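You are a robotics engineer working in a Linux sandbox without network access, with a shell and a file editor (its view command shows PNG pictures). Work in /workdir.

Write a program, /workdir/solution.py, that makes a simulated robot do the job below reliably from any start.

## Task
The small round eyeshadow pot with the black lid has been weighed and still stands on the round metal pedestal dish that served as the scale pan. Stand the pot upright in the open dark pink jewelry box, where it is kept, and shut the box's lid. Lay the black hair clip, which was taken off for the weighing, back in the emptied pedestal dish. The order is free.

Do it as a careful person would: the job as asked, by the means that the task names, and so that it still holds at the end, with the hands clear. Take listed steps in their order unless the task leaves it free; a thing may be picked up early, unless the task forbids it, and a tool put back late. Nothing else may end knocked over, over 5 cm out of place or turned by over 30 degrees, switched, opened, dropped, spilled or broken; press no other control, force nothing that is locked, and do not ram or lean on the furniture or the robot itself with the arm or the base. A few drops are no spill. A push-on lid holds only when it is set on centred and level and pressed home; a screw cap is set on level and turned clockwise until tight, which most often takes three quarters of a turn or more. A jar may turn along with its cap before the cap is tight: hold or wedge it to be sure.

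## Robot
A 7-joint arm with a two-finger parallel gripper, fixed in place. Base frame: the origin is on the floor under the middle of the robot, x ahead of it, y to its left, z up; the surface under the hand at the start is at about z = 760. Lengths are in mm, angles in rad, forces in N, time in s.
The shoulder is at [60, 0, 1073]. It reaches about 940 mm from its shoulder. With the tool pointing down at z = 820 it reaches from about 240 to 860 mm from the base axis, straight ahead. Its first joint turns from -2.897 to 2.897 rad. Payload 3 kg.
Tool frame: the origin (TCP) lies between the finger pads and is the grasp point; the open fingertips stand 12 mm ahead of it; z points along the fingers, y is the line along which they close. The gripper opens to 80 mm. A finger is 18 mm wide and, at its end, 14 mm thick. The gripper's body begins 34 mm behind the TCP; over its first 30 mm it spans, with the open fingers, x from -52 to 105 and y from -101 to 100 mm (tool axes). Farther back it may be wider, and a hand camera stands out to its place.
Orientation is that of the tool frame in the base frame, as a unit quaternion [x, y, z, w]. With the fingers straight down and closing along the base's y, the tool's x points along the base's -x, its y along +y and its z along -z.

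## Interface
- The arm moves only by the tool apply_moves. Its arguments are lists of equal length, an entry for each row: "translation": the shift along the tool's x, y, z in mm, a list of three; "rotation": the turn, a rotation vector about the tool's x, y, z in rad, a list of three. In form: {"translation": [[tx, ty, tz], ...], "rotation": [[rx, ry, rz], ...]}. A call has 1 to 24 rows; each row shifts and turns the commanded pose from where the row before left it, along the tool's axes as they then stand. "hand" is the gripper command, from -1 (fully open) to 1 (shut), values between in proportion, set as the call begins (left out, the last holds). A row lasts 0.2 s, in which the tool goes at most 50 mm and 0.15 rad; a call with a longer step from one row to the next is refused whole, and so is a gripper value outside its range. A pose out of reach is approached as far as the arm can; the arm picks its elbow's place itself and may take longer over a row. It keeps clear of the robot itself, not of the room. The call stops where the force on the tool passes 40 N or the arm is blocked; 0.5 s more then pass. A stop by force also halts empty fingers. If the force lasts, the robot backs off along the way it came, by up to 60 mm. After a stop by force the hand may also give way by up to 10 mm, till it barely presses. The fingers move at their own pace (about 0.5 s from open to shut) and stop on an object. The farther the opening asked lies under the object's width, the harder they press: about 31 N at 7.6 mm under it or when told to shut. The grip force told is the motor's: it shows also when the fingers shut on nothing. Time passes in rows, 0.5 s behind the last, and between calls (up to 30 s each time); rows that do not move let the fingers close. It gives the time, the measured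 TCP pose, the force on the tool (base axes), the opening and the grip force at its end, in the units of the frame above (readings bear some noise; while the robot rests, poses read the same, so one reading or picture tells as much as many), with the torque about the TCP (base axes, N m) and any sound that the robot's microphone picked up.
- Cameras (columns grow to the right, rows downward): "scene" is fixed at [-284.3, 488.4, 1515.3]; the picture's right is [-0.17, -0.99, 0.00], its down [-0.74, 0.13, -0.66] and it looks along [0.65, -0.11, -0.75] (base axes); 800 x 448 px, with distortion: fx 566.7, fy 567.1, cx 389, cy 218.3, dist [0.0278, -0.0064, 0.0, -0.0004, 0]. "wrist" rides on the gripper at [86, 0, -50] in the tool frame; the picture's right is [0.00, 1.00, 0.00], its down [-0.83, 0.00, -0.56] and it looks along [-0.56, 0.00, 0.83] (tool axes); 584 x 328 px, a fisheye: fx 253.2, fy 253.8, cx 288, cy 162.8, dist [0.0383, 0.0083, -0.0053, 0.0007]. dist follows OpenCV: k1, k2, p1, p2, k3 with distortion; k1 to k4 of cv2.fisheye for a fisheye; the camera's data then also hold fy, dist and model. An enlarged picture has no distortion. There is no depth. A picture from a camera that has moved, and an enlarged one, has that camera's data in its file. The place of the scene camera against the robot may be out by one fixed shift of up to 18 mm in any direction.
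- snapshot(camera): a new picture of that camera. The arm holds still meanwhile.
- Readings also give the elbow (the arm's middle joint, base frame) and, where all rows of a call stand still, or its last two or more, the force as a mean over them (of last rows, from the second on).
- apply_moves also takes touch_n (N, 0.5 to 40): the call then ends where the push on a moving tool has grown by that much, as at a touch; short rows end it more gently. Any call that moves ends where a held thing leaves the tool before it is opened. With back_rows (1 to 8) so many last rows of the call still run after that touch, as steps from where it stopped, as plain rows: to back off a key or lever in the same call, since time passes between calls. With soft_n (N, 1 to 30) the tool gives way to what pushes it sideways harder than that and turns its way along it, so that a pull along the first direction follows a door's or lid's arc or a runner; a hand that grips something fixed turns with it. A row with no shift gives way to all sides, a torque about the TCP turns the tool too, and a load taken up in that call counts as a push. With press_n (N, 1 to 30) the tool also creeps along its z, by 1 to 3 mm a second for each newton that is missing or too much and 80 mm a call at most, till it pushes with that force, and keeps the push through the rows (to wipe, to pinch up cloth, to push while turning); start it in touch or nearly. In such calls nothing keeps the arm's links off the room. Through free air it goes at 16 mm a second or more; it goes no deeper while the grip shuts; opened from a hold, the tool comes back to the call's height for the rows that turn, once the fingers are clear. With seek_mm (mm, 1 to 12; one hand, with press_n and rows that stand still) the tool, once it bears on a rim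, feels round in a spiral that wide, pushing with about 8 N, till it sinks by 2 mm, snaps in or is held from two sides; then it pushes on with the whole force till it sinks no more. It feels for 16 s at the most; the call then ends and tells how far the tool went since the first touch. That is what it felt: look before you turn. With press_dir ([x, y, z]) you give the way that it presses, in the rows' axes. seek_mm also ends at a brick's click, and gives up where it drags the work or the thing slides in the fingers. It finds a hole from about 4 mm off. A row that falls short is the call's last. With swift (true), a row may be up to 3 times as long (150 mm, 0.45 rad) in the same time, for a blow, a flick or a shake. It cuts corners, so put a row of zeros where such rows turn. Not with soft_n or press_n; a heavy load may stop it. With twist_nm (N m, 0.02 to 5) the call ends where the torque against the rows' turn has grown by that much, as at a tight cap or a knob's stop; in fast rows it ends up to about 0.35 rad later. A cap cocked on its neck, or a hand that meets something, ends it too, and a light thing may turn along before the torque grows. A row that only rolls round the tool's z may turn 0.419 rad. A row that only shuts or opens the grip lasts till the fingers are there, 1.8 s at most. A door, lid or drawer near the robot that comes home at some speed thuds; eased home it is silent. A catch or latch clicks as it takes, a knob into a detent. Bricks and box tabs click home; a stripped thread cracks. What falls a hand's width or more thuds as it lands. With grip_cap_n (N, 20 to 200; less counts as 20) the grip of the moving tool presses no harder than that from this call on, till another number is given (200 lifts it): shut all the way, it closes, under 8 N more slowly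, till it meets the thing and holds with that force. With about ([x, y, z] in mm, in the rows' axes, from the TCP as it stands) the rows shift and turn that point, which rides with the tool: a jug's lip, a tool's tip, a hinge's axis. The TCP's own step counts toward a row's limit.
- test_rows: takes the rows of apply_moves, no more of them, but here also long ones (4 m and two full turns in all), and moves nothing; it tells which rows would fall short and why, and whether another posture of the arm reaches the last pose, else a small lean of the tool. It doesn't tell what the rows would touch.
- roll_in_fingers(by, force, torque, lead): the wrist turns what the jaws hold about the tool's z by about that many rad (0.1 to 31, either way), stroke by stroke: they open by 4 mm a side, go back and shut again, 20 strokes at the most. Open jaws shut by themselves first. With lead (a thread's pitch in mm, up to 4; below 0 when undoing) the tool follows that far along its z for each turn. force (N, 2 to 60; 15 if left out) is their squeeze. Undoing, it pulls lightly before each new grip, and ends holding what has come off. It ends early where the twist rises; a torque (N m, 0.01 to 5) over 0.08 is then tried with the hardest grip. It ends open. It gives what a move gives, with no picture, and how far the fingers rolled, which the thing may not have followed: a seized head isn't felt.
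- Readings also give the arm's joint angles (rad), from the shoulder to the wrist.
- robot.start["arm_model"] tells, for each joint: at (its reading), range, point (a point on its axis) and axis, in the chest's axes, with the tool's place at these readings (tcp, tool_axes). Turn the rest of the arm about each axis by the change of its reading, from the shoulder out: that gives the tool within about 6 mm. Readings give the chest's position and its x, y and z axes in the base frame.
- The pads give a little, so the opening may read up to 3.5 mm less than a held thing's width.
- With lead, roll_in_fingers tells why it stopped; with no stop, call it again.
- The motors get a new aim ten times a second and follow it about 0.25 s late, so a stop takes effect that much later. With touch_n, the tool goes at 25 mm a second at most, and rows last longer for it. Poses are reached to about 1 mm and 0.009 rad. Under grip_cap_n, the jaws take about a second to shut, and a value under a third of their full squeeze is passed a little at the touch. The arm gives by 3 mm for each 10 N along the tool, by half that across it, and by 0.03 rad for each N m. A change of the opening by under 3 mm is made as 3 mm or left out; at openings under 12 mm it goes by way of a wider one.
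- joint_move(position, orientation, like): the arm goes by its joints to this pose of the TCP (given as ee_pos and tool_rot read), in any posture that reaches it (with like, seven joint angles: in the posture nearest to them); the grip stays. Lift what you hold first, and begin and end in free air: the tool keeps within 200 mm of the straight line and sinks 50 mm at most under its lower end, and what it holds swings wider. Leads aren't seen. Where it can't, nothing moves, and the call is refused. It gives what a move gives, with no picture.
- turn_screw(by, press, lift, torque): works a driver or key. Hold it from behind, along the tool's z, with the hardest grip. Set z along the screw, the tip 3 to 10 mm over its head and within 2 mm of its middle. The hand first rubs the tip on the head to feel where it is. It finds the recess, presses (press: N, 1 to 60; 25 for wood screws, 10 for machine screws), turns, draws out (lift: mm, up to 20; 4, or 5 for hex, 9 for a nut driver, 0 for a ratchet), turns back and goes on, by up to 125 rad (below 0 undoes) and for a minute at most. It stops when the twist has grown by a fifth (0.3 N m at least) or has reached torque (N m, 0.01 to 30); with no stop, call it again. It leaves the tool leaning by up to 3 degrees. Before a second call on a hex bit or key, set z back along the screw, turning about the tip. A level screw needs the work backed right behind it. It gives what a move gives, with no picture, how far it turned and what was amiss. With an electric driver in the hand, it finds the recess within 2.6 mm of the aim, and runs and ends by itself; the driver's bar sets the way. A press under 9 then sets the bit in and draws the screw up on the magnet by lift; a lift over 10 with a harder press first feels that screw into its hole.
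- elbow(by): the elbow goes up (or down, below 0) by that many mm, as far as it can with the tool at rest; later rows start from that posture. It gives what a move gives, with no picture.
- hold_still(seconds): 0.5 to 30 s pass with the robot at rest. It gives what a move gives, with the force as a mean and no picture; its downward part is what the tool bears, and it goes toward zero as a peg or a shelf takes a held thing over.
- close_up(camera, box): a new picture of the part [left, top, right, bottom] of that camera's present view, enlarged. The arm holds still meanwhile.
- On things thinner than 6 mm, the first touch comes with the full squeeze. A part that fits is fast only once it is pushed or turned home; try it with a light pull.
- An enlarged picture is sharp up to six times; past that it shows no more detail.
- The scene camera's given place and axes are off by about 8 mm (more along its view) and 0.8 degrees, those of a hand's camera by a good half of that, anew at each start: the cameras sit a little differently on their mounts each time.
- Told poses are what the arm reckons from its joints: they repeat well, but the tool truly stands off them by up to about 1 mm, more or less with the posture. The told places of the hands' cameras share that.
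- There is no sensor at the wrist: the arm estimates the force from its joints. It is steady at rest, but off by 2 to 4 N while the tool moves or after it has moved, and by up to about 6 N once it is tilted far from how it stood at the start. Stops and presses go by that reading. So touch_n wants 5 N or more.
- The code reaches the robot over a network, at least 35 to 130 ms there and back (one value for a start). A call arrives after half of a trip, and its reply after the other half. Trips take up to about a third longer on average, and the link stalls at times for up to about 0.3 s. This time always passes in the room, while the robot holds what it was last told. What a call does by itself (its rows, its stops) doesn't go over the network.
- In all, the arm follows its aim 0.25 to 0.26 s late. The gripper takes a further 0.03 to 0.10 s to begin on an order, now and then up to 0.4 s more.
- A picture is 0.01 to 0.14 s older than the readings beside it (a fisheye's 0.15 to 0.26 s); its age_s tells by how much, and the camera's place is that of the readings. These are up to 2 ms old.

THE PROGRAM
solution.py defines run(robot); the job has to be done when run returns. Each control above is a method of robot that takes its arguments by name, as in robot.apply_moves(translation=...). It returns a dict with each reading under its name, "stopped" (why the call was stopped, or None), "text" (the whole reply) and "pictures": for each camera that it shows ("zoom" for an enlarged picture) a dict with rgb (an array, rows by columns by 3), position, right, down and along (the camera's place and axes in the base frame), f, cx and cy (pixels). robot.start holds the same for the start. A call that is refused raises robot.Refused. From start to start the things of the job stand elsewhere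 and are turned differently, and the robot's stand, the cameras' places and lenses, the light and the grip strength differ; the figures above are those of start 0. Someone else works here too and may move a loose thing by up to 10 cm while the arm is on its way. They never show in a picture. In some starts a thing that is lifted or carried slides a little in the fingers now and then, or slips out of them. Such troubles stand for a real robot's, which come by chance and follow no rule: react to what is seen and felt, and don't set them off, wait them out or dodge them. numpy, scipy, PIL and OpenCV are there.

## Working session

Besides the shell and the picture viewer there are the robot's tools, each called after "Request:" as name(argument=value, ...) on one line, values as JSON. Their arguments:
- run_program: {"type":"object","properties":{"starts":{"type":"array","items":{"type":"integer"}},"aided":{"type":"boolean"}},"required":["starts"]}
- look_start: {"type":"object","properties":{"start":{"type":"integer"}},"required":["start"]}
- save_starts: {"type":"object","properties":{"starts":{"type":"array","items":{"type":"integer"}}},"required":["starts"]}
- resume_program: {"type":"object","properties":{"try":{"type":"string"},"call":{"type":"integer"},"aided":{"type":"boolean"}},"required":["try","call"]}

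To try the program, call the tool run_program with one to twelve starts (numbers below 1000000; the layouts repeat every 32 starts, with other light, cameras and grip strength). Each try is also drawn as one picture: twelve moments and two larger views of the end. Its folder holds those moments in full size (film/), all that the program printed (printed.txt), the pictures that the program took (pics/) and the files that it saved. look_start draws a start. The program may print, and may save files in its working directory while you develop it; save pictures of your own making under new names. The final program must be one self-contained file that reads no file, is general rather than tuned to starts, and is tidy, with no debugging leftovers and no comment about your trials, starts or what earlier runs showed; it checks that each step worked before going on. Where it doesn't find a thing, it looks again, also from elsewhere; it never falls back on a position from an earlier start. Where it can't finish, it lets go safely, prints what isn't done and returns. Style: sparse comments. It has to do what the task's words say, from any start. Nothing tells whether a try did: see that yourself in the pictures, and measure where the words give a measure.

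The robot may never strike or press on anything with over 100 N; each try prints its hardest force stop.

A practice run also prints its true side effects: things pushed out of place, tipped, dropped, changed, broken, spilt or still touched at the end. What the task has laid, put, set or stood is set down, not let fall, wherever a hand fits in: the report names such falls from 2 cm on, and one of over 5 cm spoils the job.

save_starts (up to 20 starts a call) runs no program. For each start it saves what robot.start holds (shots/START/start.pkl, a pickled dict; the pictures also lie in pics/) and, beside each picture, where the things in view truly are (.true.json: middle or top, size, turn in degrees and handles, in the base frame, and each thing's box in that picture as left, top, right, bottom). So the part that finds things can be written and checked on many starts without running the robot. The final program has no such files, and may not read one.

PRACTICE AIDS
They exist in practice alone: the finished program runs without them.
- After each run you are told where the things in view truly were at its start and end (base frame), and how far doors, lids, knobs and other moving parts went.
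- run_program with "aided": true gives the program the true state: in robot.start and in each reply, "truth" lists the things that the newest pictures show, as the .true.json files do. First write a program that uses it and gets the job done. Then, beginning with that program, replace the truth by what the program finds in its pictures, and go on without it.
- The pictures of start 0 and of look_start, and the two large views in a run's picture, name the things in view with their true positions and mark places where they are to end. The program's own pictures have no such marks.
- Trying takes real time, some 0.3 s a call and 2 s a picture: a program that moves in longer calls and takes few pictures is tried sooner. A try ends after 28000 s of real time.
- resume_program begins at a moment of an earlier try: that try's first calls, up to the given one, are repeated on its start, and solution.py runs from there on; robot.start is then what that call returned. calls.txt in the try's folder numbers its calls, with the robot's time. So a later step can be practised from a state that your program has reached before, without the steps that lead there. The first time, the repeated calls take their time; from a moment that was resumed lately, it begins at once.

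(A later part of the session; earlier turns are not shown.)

```bash
cd /workdir && cat dev/p2a_view.py && cat dev/p2b_find.py
```

```text
# ---------------------------------------------------------------- pictures

class View:
    """A picture with its camera; mount corrects the camera's place (mm) and turn in its own axes."""

    def __init__(self, picture, hidden=NO_LOAD, mount=np.zeros(6)):
        self.picture, self.rgb = picture, np.asarray(picture['rgb'], np.float32)
        self.focal = np.array([picture['f'], picture.get('fy', picture['f'])])
        self.middle = np.array([picture['cx'], picture['cy']])
        self.size = np.array(self.rgb.shape[1::-1])
        self.fisheye = picture.get('model') == 'fisheye'
        self.dist = np.array(picture.get('dist', np.zeros(5)), float)
        self.remount(mount)
        clear = np.ones(self.rgb.shape[:2], np.uint8)
        for ball in hidden:
            away = length(ball[:3] - self.position)
            if (ball[:3] - self.position) @ self.axes[:, 2] > 0.4 * away:
                spot, edge = self.project([ball[:3], ball[:3] + (ball[3] + 4) * self.axes[:, 0]])
                cv2.circle(clear, spot.round().astype(int).tolist(), int(length(edge - spot)), 0, -1)
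        if self.fisheye:
            pixels = np.indices(clear.shape)[::-1].transpose(1, 2, 0)
            clear[length(pixels - (self.size - 1) / 2) > 0.48 * self.size[0]] = 0
        self.clear = clear

    def remount(self, mount):
        told = camera_axes(self.picture)
        self.position, self.axes = self.picture['position'] + told @ mount[:3], told @ rotation(mount[3:])
        return self

    def bend(self, radius):
        """From the tangent (or, for a fisheye, the angle) off the axis to the picture's radius."""
        terms = self.dist[:4] if self.fisheye else self.dist[[0, 1, 4]]
        return radius * np.polyval([*terms[::-1], 1], radius ** 2)

    def project(self, points):
        p = (np.asarray(points) - self.position) @ self.axes
        across = length(p[..., :2]) + 1e-9
        angle = np.minimum(np.arctan2(across, p[..., 2]), 1.5 if self.fisheye else 1.0)
        radius = self.bend(angle if self.fisheye else np.tan(angle))
        return self.middle + self.focal * p[..., :2] * (radius / across)[..., None]

    def rays(self, pixels):
        flat = (np.asarray(pixels, float) - self.middle) / self.focal
        radius = bent = length(flat) + 1e-9
        for _ in range(8):
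            radius = radius * bent / self.bend(radius)
        angle = radius if self.fisheye else np.arctan(radius)
        own = np.concatenate([flat * (np.sin(angle) / bent)[..., None], np.cos(angle)[..., None]], -1)
        return own @ self.axes.T

    def on_level(self, pixels, z):
        rays = self.rays(pixels)
        return self.position + rays * ((z - self.position[2]) / np.minimum(rays[..., 2], -1e-3))[..., None]

    def sample(self, points):
        """The log colours at a table of points, and which of these are in plain sight."""
        pixels = self.project(points).astype(np.float32)
        colours = cv2.remap(self.rgb, pixels, None, cv2.INTER_LINEAR, borderMode=cv2.BORDER_REPLICATE)
        return np.log(colours + 8), cv2.remap(self.clear, pixels, None, cv2.INTER_NEAREST) > 0


def level_grid(centre, half, cell):
    steps = np.arange(-round(half / cell), round(half / cell) + 1) * cell
    return centre + steps[None, :, None] * X + steps[:, None, None] * Y


def ray_gap(origin, rays, low, high):
    """How far rays pass outside a block (below zero: through it)."""
    half, offset = np.subtract(high, low) / 2, origin - np.add(high, low) / 2
    normals = np.cross(rays[:, None], np.eye(3))
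    normals /= length(normals)[..., None] + 1e-9
    gaps = (np.abs(normals @ offset) - np.abs(normals) @ half).max(1)
    return np.where(rays @ offset < 0, gaps, 200.0)


def box_gaps(box, origin, rays):
    """How far rays pass outside the body and the lid, whose rounded edges make them look smaller."""
    origin, rays, lid = box.local(origin), rays @ turned(Z, box.yaw), turned(Y, -box.lid)
    body, slab = np.array([*BOX_HALF, BOX_RIM]) - 1.5, np.array([LID_LENGTH, BOX_HALF[1], LID_THICK - 2])
    return (ray_gap(origin, rays, body * (-1, -1, 0), body),
            ray_gap((origin - HINGE) @ lid, rays @ lid, [1, -BOX_HALF[1], 1.5], slab))


# ---------------------------------------------------------------- finding the box

class PinkPatch:
    """The box's part of a picture, as rays through its outline and through the area round it."""

    def __init__(self, view, mask):
        self.view, self.middle = view, np.argwhere(mask)[:, ::-1].mean(0)
        contours = cv2.findContours(mask.astype(np.uint8), cv2.RETR_EXTERNAL, cv2.CHAIN_APPROX_NONE)[0]
        rim = np.vstack([contour[:, 0] for contour in contours])
        rim = rim[cv2.erode(view.clear, np.ones((7, 7)), borderValue=0)[rim[:, 1], rim[:, 0]] > 0]
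        self.rim = view.rays(rim[::1 + len(rim) // 300])
        around = (ndimage.distance_transform_edt(~mask) < 0.5 * np.sqrt(mask.sum())) & (view.clear > 0)
        rows, columns = np.random.default_rng(0).permutation(np.argwhere(around))[:4000].T
        self.area, self.pink = view.rays(np.column_stack([columns, rows])), mask[rows, columns]
        self.bluish = np.log(view.rgb[rows, columns] + 8) @ [-1, 0, 1]

    def fit(self, box, scales, stiffness):
        origin, first = self.view.position, np.array([*box.foot[:2], 100 * box.yaw, 100 * box.lid])
        blur = 0.3 * length(box.foot + BOX_RIM * Z - origin) / self.view.focal[0]

        def make(x):
            return Box(on_table(x), x[2] / 100, np.clip(x[3] / 100, 0, LID_OPEN))

        def misses(x, scale):
            gaps = (np.minimum(*box_gaps(make(x), origin, self.rim)) + blur) / scale
            return np.r_[gaps / np.sqrt(1 + gaps ** 2), stiffness * (x - first), x[3] - 100 * make(x).lid]

        x = first
        for scale in scales:
            x = optimize.least_squares(misses, x, args=(scale,), x_scale=10.0, ftol=1e-3, max_nfev=25).x
        return make(x)

    def match(self, box):
        """How well the box covers the pink (up to 1), with its lid on the bluer part."""
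        body, lid = box_gaps(box, self.view.position, self.area)
        inside = np.minimum(body, lid) < 0
        wrong = (self.pink & ~inside).sum() + 0.5 * (inside & ~self.pink).sum()
        lid_only, body_only = self.pink & (lid < 0) & (body > 0), self.pink & (body < 0) & (lid > 0)
        swapped = (min(lid_only.sum(), body_only.sum()) > 20
                   and self.bluish[lid_only].mean() < self.bluish[body_only].mean())
        return 1 - wrong / max(self.pink.sum(), 1) - 0.1 * swapped

    def centred(self, yaw, lid):
        box = Box(on_table(self.view.on_level(self.middle, TABLE + BOX_RIM)), yaw, lid)
        drop = TABLE + BOX_RIM - self.view.position[2]
        for _ in range(3):
            inside = np.minimum(*box_gaps(box, self.view.position, self.area)) < 0
            if inside.any():
                seen, told = (self.area[part].mean(0) for part in (self.pink, inside))
                box.foot = on_table(box.foot + drop * (seen / min(seen[2], -0.1) - told / min(told[2], -0.1)))
        return box

    def search(self, yaws, lids):
        tries = sorted((self.centred(yaw, lid) for yaw, lid in product(yaws, lids)), key=self.match)
        return max((self.fit(box, (15, 4, 2), 0.004) for box in tries[-6:]), key=self.match)


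def pink_patch(view, near=None):
    """Near a known place even faintly pink faces count; elsewhere they would take in the walls."""
    pinkness = np.log(cv2.GaussianBlur(view.rgb, (0, 0), 0.8) + 8) @ [1, -1.9, 0.9]
    mask = (pinkness > (0.62 if near is None else 0.33)) & (view.clear > 0)
    if near is not None:
        rays = view.rays(np.argwhere(mask)[:, ::-1])
        mask[mask.copy()] = length(np.cross(rays, near + BOX_RIM * Z - view.position)) < 270
    mask = cv2.morphologyEx(mask.astype(np.uint8), cv2.MORPH_OPEN, np.ones((3, 3)))
    labels, count = ndimage.label(cv2.dilate(mask, np.ones((11, 11))))
    sizes = ndimage.sum(mask * np.clip(pinkness - 0.5, 0, 0.5), labels, range(count + 1))
    if sizes.max() < 300:
        return None
    patch = PinkPatch(view, ndimage.binary_fill_holes((labels == sizes.argmax()) & (mask > 0)))
    return patch if len(patch.rim) > 40 else None


# ---------------------------------------------------------------- finding round things

def trace_ring(view, centre, size, reaches):
    """Fits a level circle to the dark-to-light steps near it; returns its centre and its points."""
    spokes, radius = circle(1.0, 72), size
    sigma = max(0.4, 0.7 * length(centre - view.position) / view.focal[0]) / 0.2
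    for reach in reaches:
        radii = radius + np.arange(-reach - 2, reach + 2.01, 0.2)
        points = centre + spokes[:, None] * radii[:, None]
        colours, clear = view.sample(points)
        light = np.exp(colours[..., :2]).mean(-1)
        steps = ndimage.gaussian_filter1d(light / light.mean(1, keepdims=True), sigma, order=1, mode='nearest')
        steps *= 2.5 * sigma * (np.abs(radii - radius) <= reach)
        edge = points[range(72), steps.argmax(1)][clear.all(1) & (steps.max(1) > 0.2)]
        if len(edge) < 12:
            return centre, edge
        fit = optimize.least_squares(lambda x: np.r_[length(edge[:, :2] - x[:2]) - x[2], [x[2] - size] * 3],
                                     [*centre[:2], radius], loss='soft_l1', f_scale=reach / 8)
        centre, radius = np.array([*fit.x[:2], centre[2]]), fit.x[2]
    return centre, edge[np.abs(fit.fun[:-3]) < 0.4 * reaches[-1]]


def outline_mean(value, offsets, normals):
    """For each cell, the mean of value(normal) over an outline round it; offsets are in cells."""
    total = 0
    for offset, normal in zip(offsets, normals):
        votes = value(normal).astype(np.float32)
        total = total + cv2.warpAffine(votes, np.column_stack([np.eye(2), -offset[:2]]), votes.shape[::-1])
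    return total / len(offsets)


def ring_mean(value, radius, cell, count=48):
    return outline_mean(value, circle(radius / cell, count), circle(1.0, count))


def slopes(colours, clear):
    clear = ndimage.binary_erosion(clear, iterations=2)[..., None]
    return [2.5 * clear * ndimage.gaussian_filter(colours, (1, 1, 0), order=order) for order in ((0, 1, 0), (1, 0, 0))]


def dish_votes(view, points, cell):
    """For each point of a level grid, how much of a dark dish's rim is seen round it."""
    colours, clear = view.sample(points)
    dx, dy = (slope[..., :2].mean(-1) for slope in slopes(colours, clear))
    size = np.hypot(dx, dy) + 1e-6
    votes = ring_mean(lambda out: np.minimum(size / 0.35, 1)
                      * np.clip(((dx * out[0] + dy * out[1]) / size - 0.85) / 0.1, 0, 1), DISH_RADIUS, cell)
    inner, outer = (ring_mean(lambda _: colours[..., 1], radius, cell, 16) for radius in (30, DISH_RADIUS + 15))
    return votes * np.clip((outer - inner + 0.2) / 0.6, 0, 1)


def dish_places(views):
    """The likeliest places of the dish; the views may disagree by a few centimetres."""
    points = level_grid((TABLE + DISH_RIM) * Z, FAR + 100, 4.0)
    maps = [dish_votes(view, points, 4.0) * view.sample(points)[1] * in_reach(points) for view in views]
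    wide = [ndimage.maximum_filter(votes, 21) for votes in maps]
    total = np.max([votes * (1.1 + sum(wide) - own) for votes, own in zip(maps, wide)], 0)
    for _ in range(2):
        if total.max() > 0.55:
            place = points.reshape(-1, 3)[total.argmax()]
            total[length(points - place) < 90] = 0
            yield on_table(place)


def dish_rim(view, near, half):
    """The dish's foot and the points seen of its rim, or None."""
    points = level_grid(near + DISH_RIM * Z, half + DISH_RADIUS + 20, 2.0)
    votes = dish_votes(view, points, 2.0)
    centre, edge = trace_ring(view, points.reshape(-1, 3)[votes.argmax()], DISH_RADIUS, (5, 2.5))
    return (on_table(centre), edge) if votes.max() > 0.45 and len(edge) > 30 else None


def calibrate(rims, foot):
    """The hand camera's mount and the dish's foot, from the rim's pixels in several views."""
    def misses(x):
        rings = [length(view.remount(x[:6]).on_level(pixels, TABLE + DISH_RIM)[:, :2] - x[6:8]) - x[8]
                 for view, pixels in rims]
        return np.concatenate([x[:3] / 3, x[3:6] / 0.005, (x[8:] - DISH_RADIUS) / 0.4, 0.6 * np.concatenate(rings)])

    fit = optimize.least_squares(misses, [*np.zeros(6), *foot[:2], DISH_RADIUS],
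                                 x_scale=[1, 1, 1, 0.004, 0.004, 0.004, 1, 1, 1])
    if np.std(fit.fun[7:]) > 0.6:
        raise Trouble('the views of the dish do not agree')
    return fit.x[:6], on_table(fit.x[6:])


# ---------------------------------------------------------------- finding the pot

def pot_edges(pot, eye):
    """Points on the edges that show of the pot, and the way that these run."""
    if pot.level:
        spokes = circle(21.6 if pot.up[2] > 0 else 20.4, 48)
        return pot.centre + POT_HEIGHT / 2 * Z + spokes, np.cross(Z, spokes) / 20
    sight, spokes = eye - pot.centre, pot.ring(1.0, 28)
    side = np.cross(pot.up, sight) / length(np.cross(pot.up, sight))
    points = [pot.centre + step * pot.up + sign * 21.5 * side for step in (-9, -3, 4, 9) for sign in (-1, 1)]
    ways = [pot.up] * len(points)
    for step, radius in ((12.3, 22.0), (1.5, 22.0), (-12.3, 20.8)):
        seen = spokes[(spokes @ sight > 30) | (step * (sight @ pot.up) > 400)]
        points += [*(pot.centre + step * pot.up + radius * seen)]
        ways += [*np.cross(pot.up, seen)]
    return np.array(points), np.array(ways)


class PotSearch:
    """Slides the pot's edges over a picture, on the surface through a point and near that point."""
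    CELL, WAYS = 0.8, 16

    def __init__(self, view, floor, half):
        self.eye, self.floor, self.half = view.position, floor, half
        points = level_grid(floor + 20 * Z, half + 42, self.CELL)
        colours, clear = view.sample(points)
        dx, dy = slopes(colours, clear)
        broad = np.hypot(*map(length, slopes(ndimage.gaussian_filter(colours, (2.5, 2.5, 0)), clear)))
        size = np.hypot(length(dx), length(dy)) + 1e-6
        sharp = np.clip((size - 1.1 * broad) / 0.025 - 0.2, 0, 1)
        shares = [(length(dy * x - dx * y) / size) ** 2 for x, y, _ in circle(1.0, 2 * self.WAYS)[:self.WAYS]]
        self.edges = np.float32(sharp * np.clip((np.array(shares) - 0.65) / 0.25, -0.4, 1))
        self.red = ndimage.gaussian_filter(colours[..., 0] - colours[..., 1], 2)
        self.corner = points[0, 0]

    def on_plane(self, points):
        rays = points - self.eye
        return (self.eye + rays * (self.corner - self.eye)[2] / rays[:, 2:] - self.corner) / self.CELL

    def mean(self, layers, points, shifts):
        """The mean of each point's layer at that point, for a grid of shifts."""
        firsts, seconds = (self.on_plane(points + shift) for shift in shifts[0, :2])
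        return np.mean([cv2.warpAffine(layer, np.array([[step, 0, u], [0, step, v]]), shifts.shape[:2],
                                       flags=cv2.INTER_LINEAR | cv2.WARP_INVERSE_MAP)
                        for layer, (u, v, _), step in zip(layers, firsts, (seconds - firsts)[:, 0])], 0)

    def match(self, pot, half, step):
        """The pot's best place within half of this one, with a score up to 1."""
        shifts = level_grid(0 * Z, half, step)
        points, ways = pot_edges(pot, self.eye)
        runs = self.on_plane(points + ways) - self.on_plane(points)
        bins = np.round(np.arctan2(runs[:, 1], runs[:, 0]) / np.pi * self.WAYS).astype(int) % self.WAYS
        scores = self.mean([self.edges[i] for i in bins], points, shifts)
        if not pot.level:
            spokes = pot.ring(POT_RADIUS, 24)
            ridge = pot.centre + spokes[np.argsort(spokes @ (pot.centre - self.eye))[:7]]
            body, lid = (self.mean([self.red] * 7, ridge + along * pot.up, shifts) for along in (-6, 7))
            scores *= np.clip(0.4 + (body - lid) / 0.25, 0, 1)
        return scores.max(), Pot(pot.centre + shifts.reshape(-1, 3)[scores.argmax()], pot.up)

    def best(self, pots, half, step):
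        return max((self.match(pot, half, step) for pot in pots), key=lambda pair: pair[0])

    def level(self):
        pots = [Pot(self.floor + POT_HEIGHT / 2 * Z, up) for up in (Z, -Z)]
        score, pot = self.best(pots, self.half, self.CELL)
        return score, Pot(pot.centre, Z)

    def on_side(self):
        _, pot = self.best([Pot(self.floor + POT_RADIUS * Z, up) for up in circle(1.0, 60)], self.half, 1.2)
        ups = pot.up @ turned(Z, np.radians(np.arange(-6, 7, 2)))
        return self.best([Pot(pot.centre, up) for up in ups], 2.4, 0.6)


def pot_sightings(view, floor, half):
    """The pot near this point of a surface, level or else on its side, as a (misfit, pot) pair."""
    search = PotSearch(view, floor, half)
    score, pot = search.level()
    if score < 0.65:
        score, pot = max((score, pot), search.on_side(), key=lambda pair: pair[0])
    if score > 0.46:
        yield 1 - score, pot


def pot_hints(view, near):
    """Dark patches of the pot's size on the table, as (misfit, pot) pairs; nearer ones fit better."""
    points = level_grid(on_table(near) + 20 * Z, 320, 3.0)
    colours, clear = view.sample(points)
    green = np.where(clear, colours[..., 1], np.nan)
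    inner = np.max([np.roll(green, step, (1, 0)) for step in circle(3, 8)[:, :2].round().astype(int)], 0)
    outer = np.array([np.roll(green, step, (1, 0)) for step in circle(12, 16)[:, :2].round().astype(int)])
    votes = ndimage.gaussian_filter(np.nan_to_num(np.clip((outer - inner - 0.15) / 0.3, 0, 1)).mean(0), 1)
    away = length(points - points[len(points) // 2, len(points) // 2])
    peaks = (votes == ndimage.maximum_filter(votes, 15)) & (votes > 0.55) & (away < 280) & in_reach(points)
    return [(misfit, Pot(place, Z)) for misfit, place in zip((away / 500 - votes)[peaks], points[peaks])]


# ---------------------------------------------------------------- finding dark things

@dataclass
class Blob:
    centre: np.ndarray
    yaw: float
    long: float
    wide: float
    fill: float
    contrast: float


def dark_blobs(view, centre, half, cell, span):
    """Patches on a level plane that are darker than all round them and narrower than span."""
    def disc(width):
        return cv2.getStructuringElement(cv2.MORPH_ELLIPSE, (int(width / cell) | 1,) * 2)

    points = level_grid(centre, half, cell)
    colours, clear = view.sample(points)
    darkness = cv2.morphologyEx(cv2.GaussianBlur(colours[..., :2].mean(-1), (0, 0), 0.6), cv2.MORPH_BLACKHAT, disc(span))
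    clear = ndimage.binary_erosion(clear, iterations=2)
    for level in (0.3, 0.45, 0.6, 0.8, 1.0, 1.3):
        mask = cv2.morphologyEx((darkness > level).astype(np.uint8), cv2.MORPH_CLOSE, disc(5))
        mask = cv2.morphologyEx(ndimage.binary_fill_holes(mask).astype(np.uint8), cv2.MORPH_OPEN, disc(4))
        for contour in cv2.findContours(mask, cv2.RETR_EXTERNAL, cv2.CHAIN_APPROX_NONE)[0]:
            columns, rows = contour[:, 0].T
            (u, v), sides, angle = cv2.minAreaRect(contour)
            wide, long = cell * (np.sort(sides) + 0.5)
            if 30 < long < 90 and clear[rows, columns].all():
                inside = cv2.drawContours(np.zeros_like(mask), [contour], 0, 1, -1) > 0
                yield Blob(points[0, 0] + cell * (u * X + v * Y), np.radians(angle + 90 * (sides[0] < sides[1])),
                           long, wide, cv2.contourArea(contour) / max(np.prod(sides), 1), np.median(darkness[inside]))


def clip_sightings(view, floor, half, cell):
    """Clip-shaped dark patches on the surface through this point, as (misfit, clip) pairs."""
    for blob in dark_blobs(view, floor + CLIP_HEIGHT / 2 * Z, half, cell, 30):
        ray = blob.centre - view.position
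        slant = np.abs(ray @ turned(Z, blob.yaw) / ray[2]) * CLIP_HEIGHT * 0.7
        blur = cell + ray @ ray / abs(ray[2]) / view.focal[0]
        misfit = (abs(blob.long - CLIP_LENGTH - slant[0]) / (4 + blur)
                  + abs(blob.wide - CLIP_WIDTH - slant[1]) / (3 + blur)
                  + max(0.8 - blob.fill, 0) / 0.15 + max(0.9 - blob.contrast, 0) / 0.4)
        if misfit < 2.0 and in_reach(blob.centre):
            yield misfit, Clip(blob.centre, blob.yaw)


def likeliest(sightings):
    """The things sighted, best first and each place once."""
    things = []
    for _, thing in sorted(sightings, key=lambda pair: pair[0]):
        if all(length(thing.centre - other.centre) > 45 for other in things):
            things.append(thing)
    return things


class Eyes:
    def __init__(self, robot, arm):
        self.robot, self.arm, self.mount = robot, arm, np.zeros(6)
        self.lens = View(robot.start['pictures']['wrist'])

    def hand_view(self, picture):
        balls = np.vstack([PALM[PALM[:, 0] < 40], finger_balls(self.arm.gap), self.arm.load])
        balls[:, :3] = self.arm.position + balls[:, :3] @ self.arm.axes.T
        return View(picture, balls, self.mount)

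    def scene(self):
        return View(self.robot.snapshot(camera='scene')['pictures']['scene'])

    def wide(self):
        return self.hand_view(self.robot.snapshot(camera='wrist')['pictures']['wrist'])

    def close(self, centre, radius):
        """An enlarged picture of this level circle."""
        arm = self.arm
        own = ((centre + circle(radius, 12) - arm.position) @ arm.axes - arm.lens) @ arm.lens_axes
        pixels = self.lens.project(self.lens.position + own @ self.lens.axes.T)
        low, high = np.maximum(pixels.min(0), 0), np.minimum(pixels.max(0), self.lens.size)
        if (high - low).min() < 24:
            return self.wide()
        reply = self.robot.close_up(camera='wrist', box=[int(edge) for edge in (*low, *high)])
        return self.hand_view(reply['pictures']['zoom'])
```

```bash
cd /workdir && cat dev/p3_task.py
```

```text
# ---------------------------------------------------------------- ways to do each step

POT_GAP, CLIP_GAP = 59.0, 36.0
# The grasp point stands this far above the pot's top, so that the fingers hold its lid.
POT_GRIP = 1.0
TURNING = np.radians(np.arange(-30, 51, 5))


def from_above(poses, *heights):
    return np.stack([shifted(poses, height * Z) for height in heights], 1)


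def turn_cost(arm, poses):
    return np.abs(arm.unwound(poses[:, None])[:, 0, 3] - arm.pose[3])


def viewing(arm, room, target, watch, height, yaw=None):
    """Hand poses about this high over the table from which its camera sees the watched points."""
    turn, pitch, back, rise = grid(np.radians(np.arange(0, 360, 20)), np.radians([0, -15, 15]),
                                   (0, 60, 120), (0, 50, 110))
    place = on_table(target) + (height + rise)[:, None] * Z - back[:, None] * heading(turn)
    poses = make_pose(place, hand_axes(turn, pitch))
    costs = 2 * turn_cost(arm, poses) if yaw is None else 10 * np.abs(wrap(turn - yaw))
    costs += 20 * np.abs(pitch) + back / 30 + rise / 10 + np.maximum(length(place[:, :2]) - 700, 0) / 15
    return Task(poses[:, None], costs, [room], np.vstack([hand_balls(arm.gap), arm.load]), 15, 30, watch)


def upright_pitch(up):
    """The hand's pitch at which a pot with this axis (in the hand's axes) stands upright."""
    return np.arctan2(up[..., 0], -up[..., 2])


def pitches_for_box(arm, room):
    """The cost of standing the pot in the box, for each pitch at which it may be taken."""
    costs = {}
    for pitch in np.radians([0, -7, 7, -14, 14, -21, 21]):
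        up = Z @ hand_axes(0.0, pitch)
        best = arm.rank(pot_setting(room, Pot(-up * (POT_GRIP + POT_HEIGHT / 2), up), [pitch]), count=1)
        costs[pitch] = best[0][0] if best else 200.0
        if costs[pitch] < 10:
            break
    return costs


def pot_gripping(arm, room, pot, pitch_costs):
    """By its top if it is level; on its side across its axis, so that the hand can right it."""
    if pot.level:
        yaws, alongs, rises = np.radians(np.arange(0, 360, 10)), [0], [POT_HEIGHT / 2 + POT_GRIP]
    else:
        yaws, alongs, rises = np.arctan2(pot.up[1], pot.up[0]) + np.array([0, np.pi]), (5, -2), (1, 4, 7)
    yaw, pitch, roll, along, rise = grid(yaws, pitch_costs, np.radians([0, -12, 12, -18, 18]), alongs, rises)
    axes = hand_axes(yaw, pitch, roll)
    poses = make_pose(pot.centre + np.outer(along, pot.up) + np.outer(rise, Z), axes)
    needed = upright_pitch(pot.up @ axes)
    costs = (np.array([pitch_costs[key] for key in pitch]) + 40 * np.abs(roll) + (rise - along) / 3
             + 25 * np.abs(needed - np.clip(needed, *TURNING[[0, -1]])) + turn_cost(arm, poses))
    return Task(from_above(poses, 75, 50, 25, 0), costs, [room], hand_balls(POT_GAP), 1.5, 8, pot.top())


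def pot_righting(arm, room, held):
    """Sets the pot in the middle of the dish, turned as far toward upright as the hand can."""
    yaw, pitch = grid(np.radians(np.arange(0, 360, 15)), TURNING)
    axes = hand_axes(yaw, pitch)
    tilt, height = stance(axes @ held.up)
    poses = make_pose(room.dish + (DISH_FLOOR + height[:, None]) * Z - axes @ held.centre, axes)
    return Task(from_above(poses, 60, 30, 0), 40 * tilt + turn_cost(arm, poses), [room], hand_balls(POT_GAP), 2, 6)


def pot_setting(room, held, pitches):
    """The hand is longer than the box, so it rolls until one end dips in and the pot's edge is down."""
    box = room.box
    flip, roll, pitch, out, along, drop = grid(
        (0, np.pi), np.radians([0, -10, 10, -14, 14, -18, 18]), pitches,
        (-28, -14, 0, 10, 20, 30), (30, 36, 42, 47), (0, 3, 6, 9, 12, 16, 22, 30))
    axes = hand_axes(box.yaw + flip, pitch, roll)
    tilt, height = stance(axes @ held.up)
    height += drop
    side = np.where(roll * np.cos(flip) > 0, -1, 1)
    centre = box.world(np.stack([out, along * side, BOX_WALL + height], -1))
    poses = make_pose(centre - axes @ held.centre, axes)
    fall = height - POT_HEIGHT / 2
    costs = (fall + drop) / 2 + 2 * np.maximum(fall - 15, 0) + 100 * np.maximum(tilt - 0.37, 0)
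    return Task(from_above(poses, 110, 70, 30, 0), costs, [room], hand_balls(55), 3, 6)


def lid_pushing(arm, room):
    """Shut fingers go behind the lid's free edge and follow its arc, leaning out where it is far."""
    box = room.box
    yaw, lean, along, depth = grid(np.radians(np.arange(0, 360, 20)) + box.yaw,
                                   np.radians([0, 15, 28, 38, 46]), (0, -45, 45, -75, 75), (17, 9))
    on_tab = (along == 0) & (depth < 17)
    out = LID_LENGTH + TAB_LENGTH * on_tab - depth + 10 * np.sin(lean)
    outward = np.cross(heading(arm.model.bearing(box.foot)), Z)
    boxes = [replace(box, lid=angle) for angle in np.linspace(box.lid, max(box.lid - 1.0, 0.1), 6)]
    spots = np.column_stack([out, along, np.full(len(yaw), LID_THICK + 45)])
    reaches = np.array([length(state.on_lid(spots) - arm.model.points[0]) for state in boxes])
    steps, fingers = [], finger_balls(0)
    for state, nearer in zip(boxes, reaches.max(0) - reaches):
        axes = turned(outward, lean * np.maximum(1 - nearer / 140, 0)) @ hand_axes(yaw)
        poses = make_pose(state.on_lid(spots) - TIP * axes[..., 2], axes)
        normal = state.on_lid(Z) - state.on_lid(0 * Z)
        for _ in range(5):
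            poses = shifted(poses, -hand_clearance(state.lid_distance, poses, fingers)[:, None] * normal)
        if not steps:
            behind = shifted(poses, 14 * normal)
            steps = [shifted(behind, 45 * Z), shifted(behind, 22 * Z), behind]
        steps.append(poses)
    steps.append(shifted(steps[-1], 40 * Z))
    strokes = np.stack(steps, 1)
    strokes[..., 3] = np.unwrap(strokes[..., 3])
    rooms = [replace(room, box=state) for state in boxes[:1] * 3 + boxes + boxes[-1:]]
    costs = 12 * lean + np.abs(along) / 25 + (17 - depth) / 2 + turn_cost(arm, steps[0])
    return Task(strokes, costs, rooms, PALM, 6, 20)


def lid_pressing(arm, room):
    yaw, lean, along = grid(np.radians(np.arange(0, 360, 30)) + room.box.yaw, np.radians([0, 10, 20, 30]),
                            (0, -35, 35))
    outward = np.cross(heading(arm.model.bearing(room.box.foot)), Z)
    axes = turned(outward, lean) @ hand_axes(yaw)
    spots = np.column_stack([np.full(len(yaw), LID_LENGTH - 18), along, np.full(len(yaw), LID_THICK)])
    poses = make_pose(replace(room.box, lid=0.0).on_lid(spots), axes)
    poses = shifted(poses, -TIP * axes[..., 2] + 10 * np.sin(lean)[:, None] * Z)
    costs = 25 * lean + np.abs(along) / 15 + turn_cost(arm, poses)
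    return Task(from_above(poses, 70, 25, 0), costs, [room], PALM, 5, 20)


def clip_gripping(arm, room, clip):
    """Across the clip; where there is no room for that, askew, so that it turns into the jaws."""
    flip, skew, pitch, along = grid((0, np.pi), np.radians([0, -10, 10, -20, 20, -30, 30, -40, 40]),
                                    np.radians([0, -12, 12, -24, 24]), (0, -7, 7))
    axes = hand_axes(clip.yaw + flip + skew, pitch)
    tips = (clip.centre + along[:, None] * heading(clip.yaw)) * (1, 1, 0)
    tips[:, 2] = clip.centre[2] - CLIP_HEIGHT / 2 + 1.5 + 9 * np.sin(np.abs(pitch))
    poses = make_pose(tips - TIP * axes[..., 2], axes)
    costs = 15 * np.abs(skew) + 12 * np.abs(pitch) + np.abs(along) / 3 + turn_cost(arm, poses)
    return Task(from_above(poses, 105, 70, 35, 0), costs, [replace(room, floor=TABLE - 50)],
                hand_balls(CLIP_GAP), 4, 15, clip.outline())


def clip_laying(arm, room, grip):
    axes = turned(Z, np.radians(np.arange(0, 360, 15))) @ pose_axes(grip.stroke[-1])
    poses = make_pose(room.dish + (DISH_FLOOR + CLIP_HEIGHT / 2) * Z - axes @ grip.thing.centre, axes)
    return Task(from_above(poses, 85, 40, 0), turn_cost(arm, poses), [room], PALM, 5, 20, dish_ring(room.dish))


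# ---------------------------------------------------------------- the job

SIGHT = 275.0
ALONG_PADS = X + Z
# Turn about the robot, distance from it, and the camera's heading from straight outward.
LOOKOUTS = ((0, 450, 0), (0, 600, 1.6), (0, 600, -1.6), (-0.4, 500, 0), (0.4, 500, 0),
            (-0.7, 560, -1.0), (0.7, 560, 1.0))


@dataclass
class Grip:
    """A thing in the hand's axes, the opening that held it and the stroke that took it."""
    thing: object
    gap: float
    stroke: np.ndarray


class Job:
    def __init__(self, robot):
        self.arm = Arm(robot)
        self.eyes = Eyes(robot, self.arm)
        self.room = Room()
        self.ahead = self.arm.model.bearing(self.arm.pose)
        self.pot = self.clip = self.pot_width = None
        self.grip = self.laid = None
        self.bound_for_box = self.latched = False

    # Moving

    def look_at(self, target, watch, height=SIGHT, yaw=None):
        self.arm.approach(self.room, viewing(self.arm, self.room, target, watch, height, yaw))

    def line_up(self, plan, look):
        """Goes to the start of the best stroke and looks again; returns the corrected stroke."""
        for _ in range(4):
            task = plan()
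            index = self.arm.approach(self.room, task)
            look()
            stroke = plan().strokes[index]
            change = stroke[-1] - task.strokes[index, -1]
            if length(change[:3]) < 6 and abs(wrap(change[3])) < 0.08:
                return stroke
        raise Trouble('the thing does not stay where it was seen')

    def lower(self, stroke, spare=0.0):
        """Follows the stroke down till a touch; returns how far above its end the hand stopped."""
        if self.arm.move([*stroke[:-1], shifted(stroke[-1], 5 * Z)], step=10, touch_n=8)['arrived']:
            self.arm.move(shifted(stroke[-1], -spare * Z), step=1.5, touch_n=6)
        return self.arm.position[2] - stroke[-1, 2]

    def rise_to(self, z):
        for _ in range(3):
            left = z - self.arm.pose[2]
            if left > 3:
                self.arm.move([shifted(self.arm.pose, height * Z) for height in (min(left, 4), left)], step=12)

    def close_on(self, stroke, low, high):
        """Goes down and shuts the fingers on something of this width."""
        self.laid = None
        if self.lower(stroke) > 3.5:
            raise Trouble('the hand met something on its way down')
        opening = self.arm.gap
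        if not low < self.arm.set_gap(0) < high:
            self.arm.set_gap(opening)
            raise Trouble('the fingers did not close on the thing')

    def lift(self, thing, stroke):
        self.grip, self.arm.load = Grip(thing, self.arm.gap, stroke), thing.balls()
        self.rise_to(self.arm.pose[2] + 45)
        self.check_hold()

    def check_hold(self):
        if self.grip and self.arm.gap < 0.6 * self.grip.gap:
            self.grip, self.arm.load = None, NO_LOAD
            raise Trouble('the thing slipped out of the fingers')

    def release(self, gap, stroke):
        self.check_hold()
        self.laid = self.arm.position + self.arm.axes @ self.grip.thing.centre
        self.arm.set_gap(gap)
        self.grip, self.arm.load = None, NO_LOAD
        self.rise_to(stroke[0, 2])

    # Looking

    def outlooks(self):
        """Pictures from where the hand is, then from other places."""
        yield [self.eyes.scene(), self.eyes.wide()]
        for turn, distance, yaw in LOOKOUTS:
            try:
                self.look_at(distance * heading(self.ahead + turn), None, SIGHT + 60, self.ahead + turn + yaw)
            except Trouble:
                self.check_hold()
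                continue
            yield [self.eyes.wide()]

    def box_from(self, view, near=None):
        """Takes the box's state from this picture if it shows that well."""
        patch, last = pink_patch(view, near), self.room.box
        if patch is None:
            return False
        if last is None or last.lid > 1.5:
            box = patch.search(np.radians(np.arange(0, 360, 15)), [LID_OPEN])
        else:
            box = patch.search(last.yaw + np.radians([-40, -20, 0, 20, 40]), [0.04, 0.8, 1.3, LID_OPEN])
        if patch.match(box) < (0.6 if near is None else 0.8) or not in_reach(box.foot):
            return False
        self.room.box = box
        return True

    def measure_box(self):
        for turn in (None, 1.6, 1.6):
            box = self.room.box
            self.look_at(box.foot, box.corners(), SIGHT + 15, turn and self.arm.pose[3] + turn)
            if self.box_from(self.eyes.wide(), box.foot) and length(self.room.box.foot - box.foot) < 40:
                return True
        return False

    def find_box(self):
        if self.room.box is not None and self.measure_box():
            return
        for views in self.outlooks():
            if any(self.box_from(view) for view in views) and self.measure_box():
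                return
        raise Trouble('the box is not in sight')

    def check_box(self):
        """From close by the box is only partly seen, so it is measured anew if it seems to have moved."""
        known = self.room.box
        patch = pink_patch(self.eyes.wide(), known.foot)
        if patch is not None:
            seen = patch.fit(known, (8, 2), 0.05)
            if patch.match(seen) > 0.75 and length(seen.corners() - known.corners()).max() < 10:
                return
        self.rise_to(TABLE + 200)
        self.find_box()

    def see_dish(self):
        """Looks from where the hand is; returns the picture and the rim's pixels."""
        view = self.eyes.close(self.room.dish + DISH_RIM * Z, DISH_RADIUS + 25)
        seen = dish_rim(view, self.room.dish, 25)
        if seen is None:
            view = self.eyes.wide()
            seen = dish_rim(view, self.room.dish, 120)
        if seen is None:
            raise Trouble('the dish is not where it was')
        self.room.dish = seen[0]
        return view, view.project(seen[1])

    def view_dish(self, yaw=None):
        self.look_at(self.room.dish, dish_ring(self.room.dish), SIGHT, yaw)
        return self.see_dish()

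    def find_dish(self):
        known = [] if self.room.dish is None else [self.room.dish]
        for self.room.dish in chain(known, (place for views in self.outlooks() for place in dish_places(views))):
            try:
                return self.view_dish()
            except Trouble:
                self.check_hold()
        self.room.dish = known[0] if known else None
        raise Trouble('the dish is not in sight')

    def floor_under(self, point):
        if self.room.box.covers(point):
            return on_table(point) + (BOX_RIM + LID_THICK if self.latched else BOX_WALL) * Z
        in_dish = length((point - self.room.dish)[:2]) < DISH_RADIUS and point[2] > TABLE + DISH_FLOOR - 10
        return on_table(point) + in_dish * DISH_FLOOR * Z

    def pots_at(self, point):
        return pot_sightings(self.eyes.close(point, 55), self.floor_under(point), 28)

    def see_pot(self):
        seen = likeliest(self.pots_at(self.pot.centre))
        if not seen or abs(seen[0].up @ self.pot.up) < 0.8:
            raise Trouble('the pot is not where it was')
        self.pot = replace(seen[0], up=seen[0].up * np.sign(seen[0].up @ self.pot.up))

    def pots_in_dish(self):
        view, _ = self.find_dish()
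        return pot_sightings(view, self.room.dish + DISH_FLOOR * Z, 30)

    def pots_in_box(self):
        self.find_box()
        box = self.room.box
        view = self.eyes.close(box.foot + BOX_WALL * Z, 125)
        return [(misfit, pot) for along in (-48, 0, 48)
                for misfit, pot in pot_sightings(view, box.world([0, along, BOX_WALL]), 42) if box.covers(pot.centre)]

    def pot_searches(self):
        """Looks where the pot was put, then in the dish and the box, then all over the table."""
        last, checked = self.arm.position, []
        if self.laid is not None:
            sightings = list(self.pots_at(self.laid))
            self.find_box()
            yield sightings
        yield self.pots_in_dish()
        yield self.pots_in_box()
        for views in self.outlooks():
            hints = likeliest(pair for view in views for pair in pot_hints(view, last))
            fresh = [hint.centre for hint in hints if self.room(hint.centre) > 0
                     and all(length(hint.centre - place) > 30 for place in checked)]
            for place in fresh[:2]:
                checked.append(place)
                with suppress(Trouble):
                    self.look_at(place, Pot(place, Z).top(), 190)
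                    yield self.pots_at(place)

    def find_pot(self):
        for sightings in self.pot_searches():
            for self.pot in likeliest(sightings):
                return
        raise Trouble('the pot is not in sight')

    def see_clip(self):
        floor = self.clip.centre - CLIP_HEIGHT / 2 * Z
        seen = likeliest(clip_sightings(self.eyes.close(self.clip.centre, 55), floor, 60, 0.6))
        if not seen:
            raise Trouble('the clip is not where it was')
        turn = wrap(2 * (seen[0].yaw - self.clip.yaw)) / 2
        self.clip = Clip(seen[0].centre, self.clip.yaw + turn)

    def clip_places(self):
        if self.clip is not None:
            view, _ = self.find_dish()
            yield from likeliest(clip_sightings(view, self.room.dish + DISH_FLOOR * Z, 70, 0.6))[:1]
        lid = self.room.box.foot + (BOX_RIM + LID_THICK) * Z
        for views in self.outlooks():
            sightings = []
            for view in views:
                sightings += clip_sightings(view, TABLE * Z + 500 * heading(self.ahead), 560, 1.5)
                sightings += [pair for pair in clip_sightings(view, lid, 130, 1.5)
                              if self.latched and self.room.box.covers(pair[1].centre)]
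            yield from [clip for clip in likeliest(sightings) if self.room(clip.centre) > 0][:2]

    def find_clip(self):
        for self.clip in self.clip_places():
            try:
                self.look_at(self.clip.centre, self.clip.outline(), self.clip.centre[2] - TABLE + 170)
                return self.see_clip()
            except Trouble:
                continue
        raise Trouble('the clip is not in sight')

    # The steps; each tells whether its aim is met, and is called again if not.

    def survey(self):
        if self.room.box is None:
            self.find_box()
        self.find_dish()
        outward = self.arm.model.bearing(self.room.dish)
        rims = [self.view_dish(outward + turn) for turn in (-1.3, 0.2, 1.7)]
        self.eyes.mount, self.room.dish = calibrate(rims, self.room.dish)
        self.find_box()
        self.ahead = self.arm.model.bearing((self.room.box.foot + self.room.dish) / 2)
        return True

    def direct_pitches(self):
        """The pitches and their costs if the pot can be taken so that it goes straight into the box."""
        if self.pot.level and self.pot.up[2] > 0:
            costs = pitches_for_box(self.arm, self.room)
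            if self.arm.rank(pot_gripping(self.arm, self.room, self.pot, costs), count=1):
                return costs
        return None

    def take_pot(self):
        """The pot's lid is wider than its body, so the opening tells if it stands upside down."""
        arm, direct = self.arm, self.direct_pitches()
        pitch_costs = direct or dict(zip(TURNING, 4 * np.abs(TURNING)))
        arm.set_gap(POT_GAP)
        stroke = self.line_up(lambda: pot_gripping(arm, self.room, self.pot, pitch_costs), self.see_pot)
        self.close_on(stroke, 39, 49)
        self.pot_width = self.pot_width or arm.gap
        if direct and arm.gap < self.pot_width - 1:
            self.pot.up = -Z
            arm.set_gap(POT_GAP)
            self.rise_to(stroke[0, 2])
            self.take_pot()
        else:
            self.bound_for_box = bool(direct)
            up = self.pot.up @ arm.axes * ALONG_PADS
            self.lift(Pot((self.pot.centre - arm.position) @ arm.axes * ALONG_PADS, up / length(up)), stroke)

    def right_pot(self):
        task = pot_righting(self.arm, self.room, self.grip.thing)
        stroke = task.strokes[self.arm.approach(self.room, task)]
        self.check_hold()
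        if self.lower(stroke, 2) > 12:
            raise Trouble('the hand met something while it set the pot down')
        self.release(POT_GAP, stroke)

    def set_pot_in_box(self):
        held = self.grip.thing
        pitches = upright_pitch(held.up) + np.radians([0, -6, 6])
        stroke = self.line_up(lambda: pot_setting(self.room, held, pitches), self.check_box)
        self.check_hold()
        if self.lower(stroke) > 9:
            raise Trouble('the hand met something on its way into the box')
        self.release(55, stroke)

    def stow_pot(self):
        if self.grip:
            self.find_box()
            self.find_dish()
        else:
            self.find_pot()
            if self.pot.level and self.room.box.covers(self.pot.centre):
                if self.laid is not None or not self.direct_pitches():
                    return True
            self.take_pot()
        if self.bound_for_box:
            self.set_pot_in_box()
        else:
            self.right_pot()
        return False

    def shut_lid(self):
        arm = self.arm
        arm.set_gap(0)
        self.find_box()
        if self.room.box.lid > 0.2:
            stroke = self.line_up(lambda: lid_pushing(arm, self.room), self.check_box)
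            if not arm.move(stroke[:3], step=10, touch_n=8)['arrived']:
                raise Trouble('the hand met something behind the lid')
            self.room.box = replace(self.room.box, lid=1.2)
            arm.move(stroke[3:], step=8, touch_n=25)
            self.rise_to(stroke[2, 2] + 30)
            return False
        stroke = self.line_up(lambda: lid_pressing(arm, self.room), self.check_box)
        if self.lower(stroke, 4) > 12:
            raise Trouble('the hand met something above the lid')
        reply = arm.reply
        for _ in range(12):
            if 'click' in reply['text'] or reply['ft_force'][2] > 32:
                break
            reply = arm.move(shifted(arm.pose, -2.5 * Z))
        self.latched = 'click' in reply['text']
        if not self.latched:
            self.rise_to(stroke[1, 2])
            self.latched = abs(self.lower(stroke[1:], 4)) < 2.2
        self.rise_to(stroke[0, 2])
        return self.latched

    def lay_clip(self):
        arm = self.arm
        if self.grip:
            self.find_dish()
        else:
            self.find_clip()
            if self.laid is not None and length(self.clip.centre - self.room.dish - DISH_FLOOR * Z) < 30:
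                return True
            arm.set_gap(CLIP_GAP)
            stroke = self.line_up(lambda: clip_gripping(arm, self.room, self.clip), self.see_clip)
            self.close_on(stroke, 4, 16)
            self.lift(Clip((self.clip.centre - arm.position) @ arm.axes * ALONG_PADS, 0.0), stroke)
        stroke = self.line_up(lambda: clip_laying(arm, self.room, self.grip), self.see_dish)
        self.check_hold()
        if not -3.5 < self.lower(stroke, 4) < 10:
            raise Trouble("the clip did not meet the dish's floor")
        self.release(26, stroke)
        return False

    def attempt(self, step, tries=10):
        self.laid = None
        for _ in range(tries):
            try:
                if step():
                    return True
            except (Trouble, self.arm.robot.Refused) as trouble:
                print(f'{step.__name__}: {trouble}')
                self.arm.shunned.append(self.arm.goal)
                self.rise_to(TABLE + 170)
                with suppress(Trouble):
                    self.check_hold()
        self.put_back()
        return False

    def put_back(self):
        """Sets a thing that is still held down where it was taken, or else on what lies below."""
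        if self.grip:
            arm, stroke = self.arm, self.grip.stroke
            with suppress(Trouble):
                arm.approach(self.room, Task(stroke[None], np.zeros(1), [self.room], PALM, 0, 1))
            self.lower(np.array([arm.pose, shifted(arm.pose, (TABLE + TIP - arm.pose[2]) * Z)]))
            arm.set_gap(arm.gap + 14)
            self.grip, arm.load = None, NO_LOAD
            self.rise_to(TABLE + 170)


def run(robot):
    job = Job(robot)
    found = job.attempt(job.survey, 3)
    stowed = found and job.attempt(job.stow_pot)
    shut = stowed and job.attempt(job.shut_lid)
    laid = stowed and job.attempt(job.lay_clip)
    job.rise_to(TABLE + 220)
    for done, what in ((stowed, 'the pot is not in the box'), (shut, "the box's lid is not shut"),
                       (laid, 'the clip is not in the dish')):
        if not done:
            print(f'Not done: {what}.')
```

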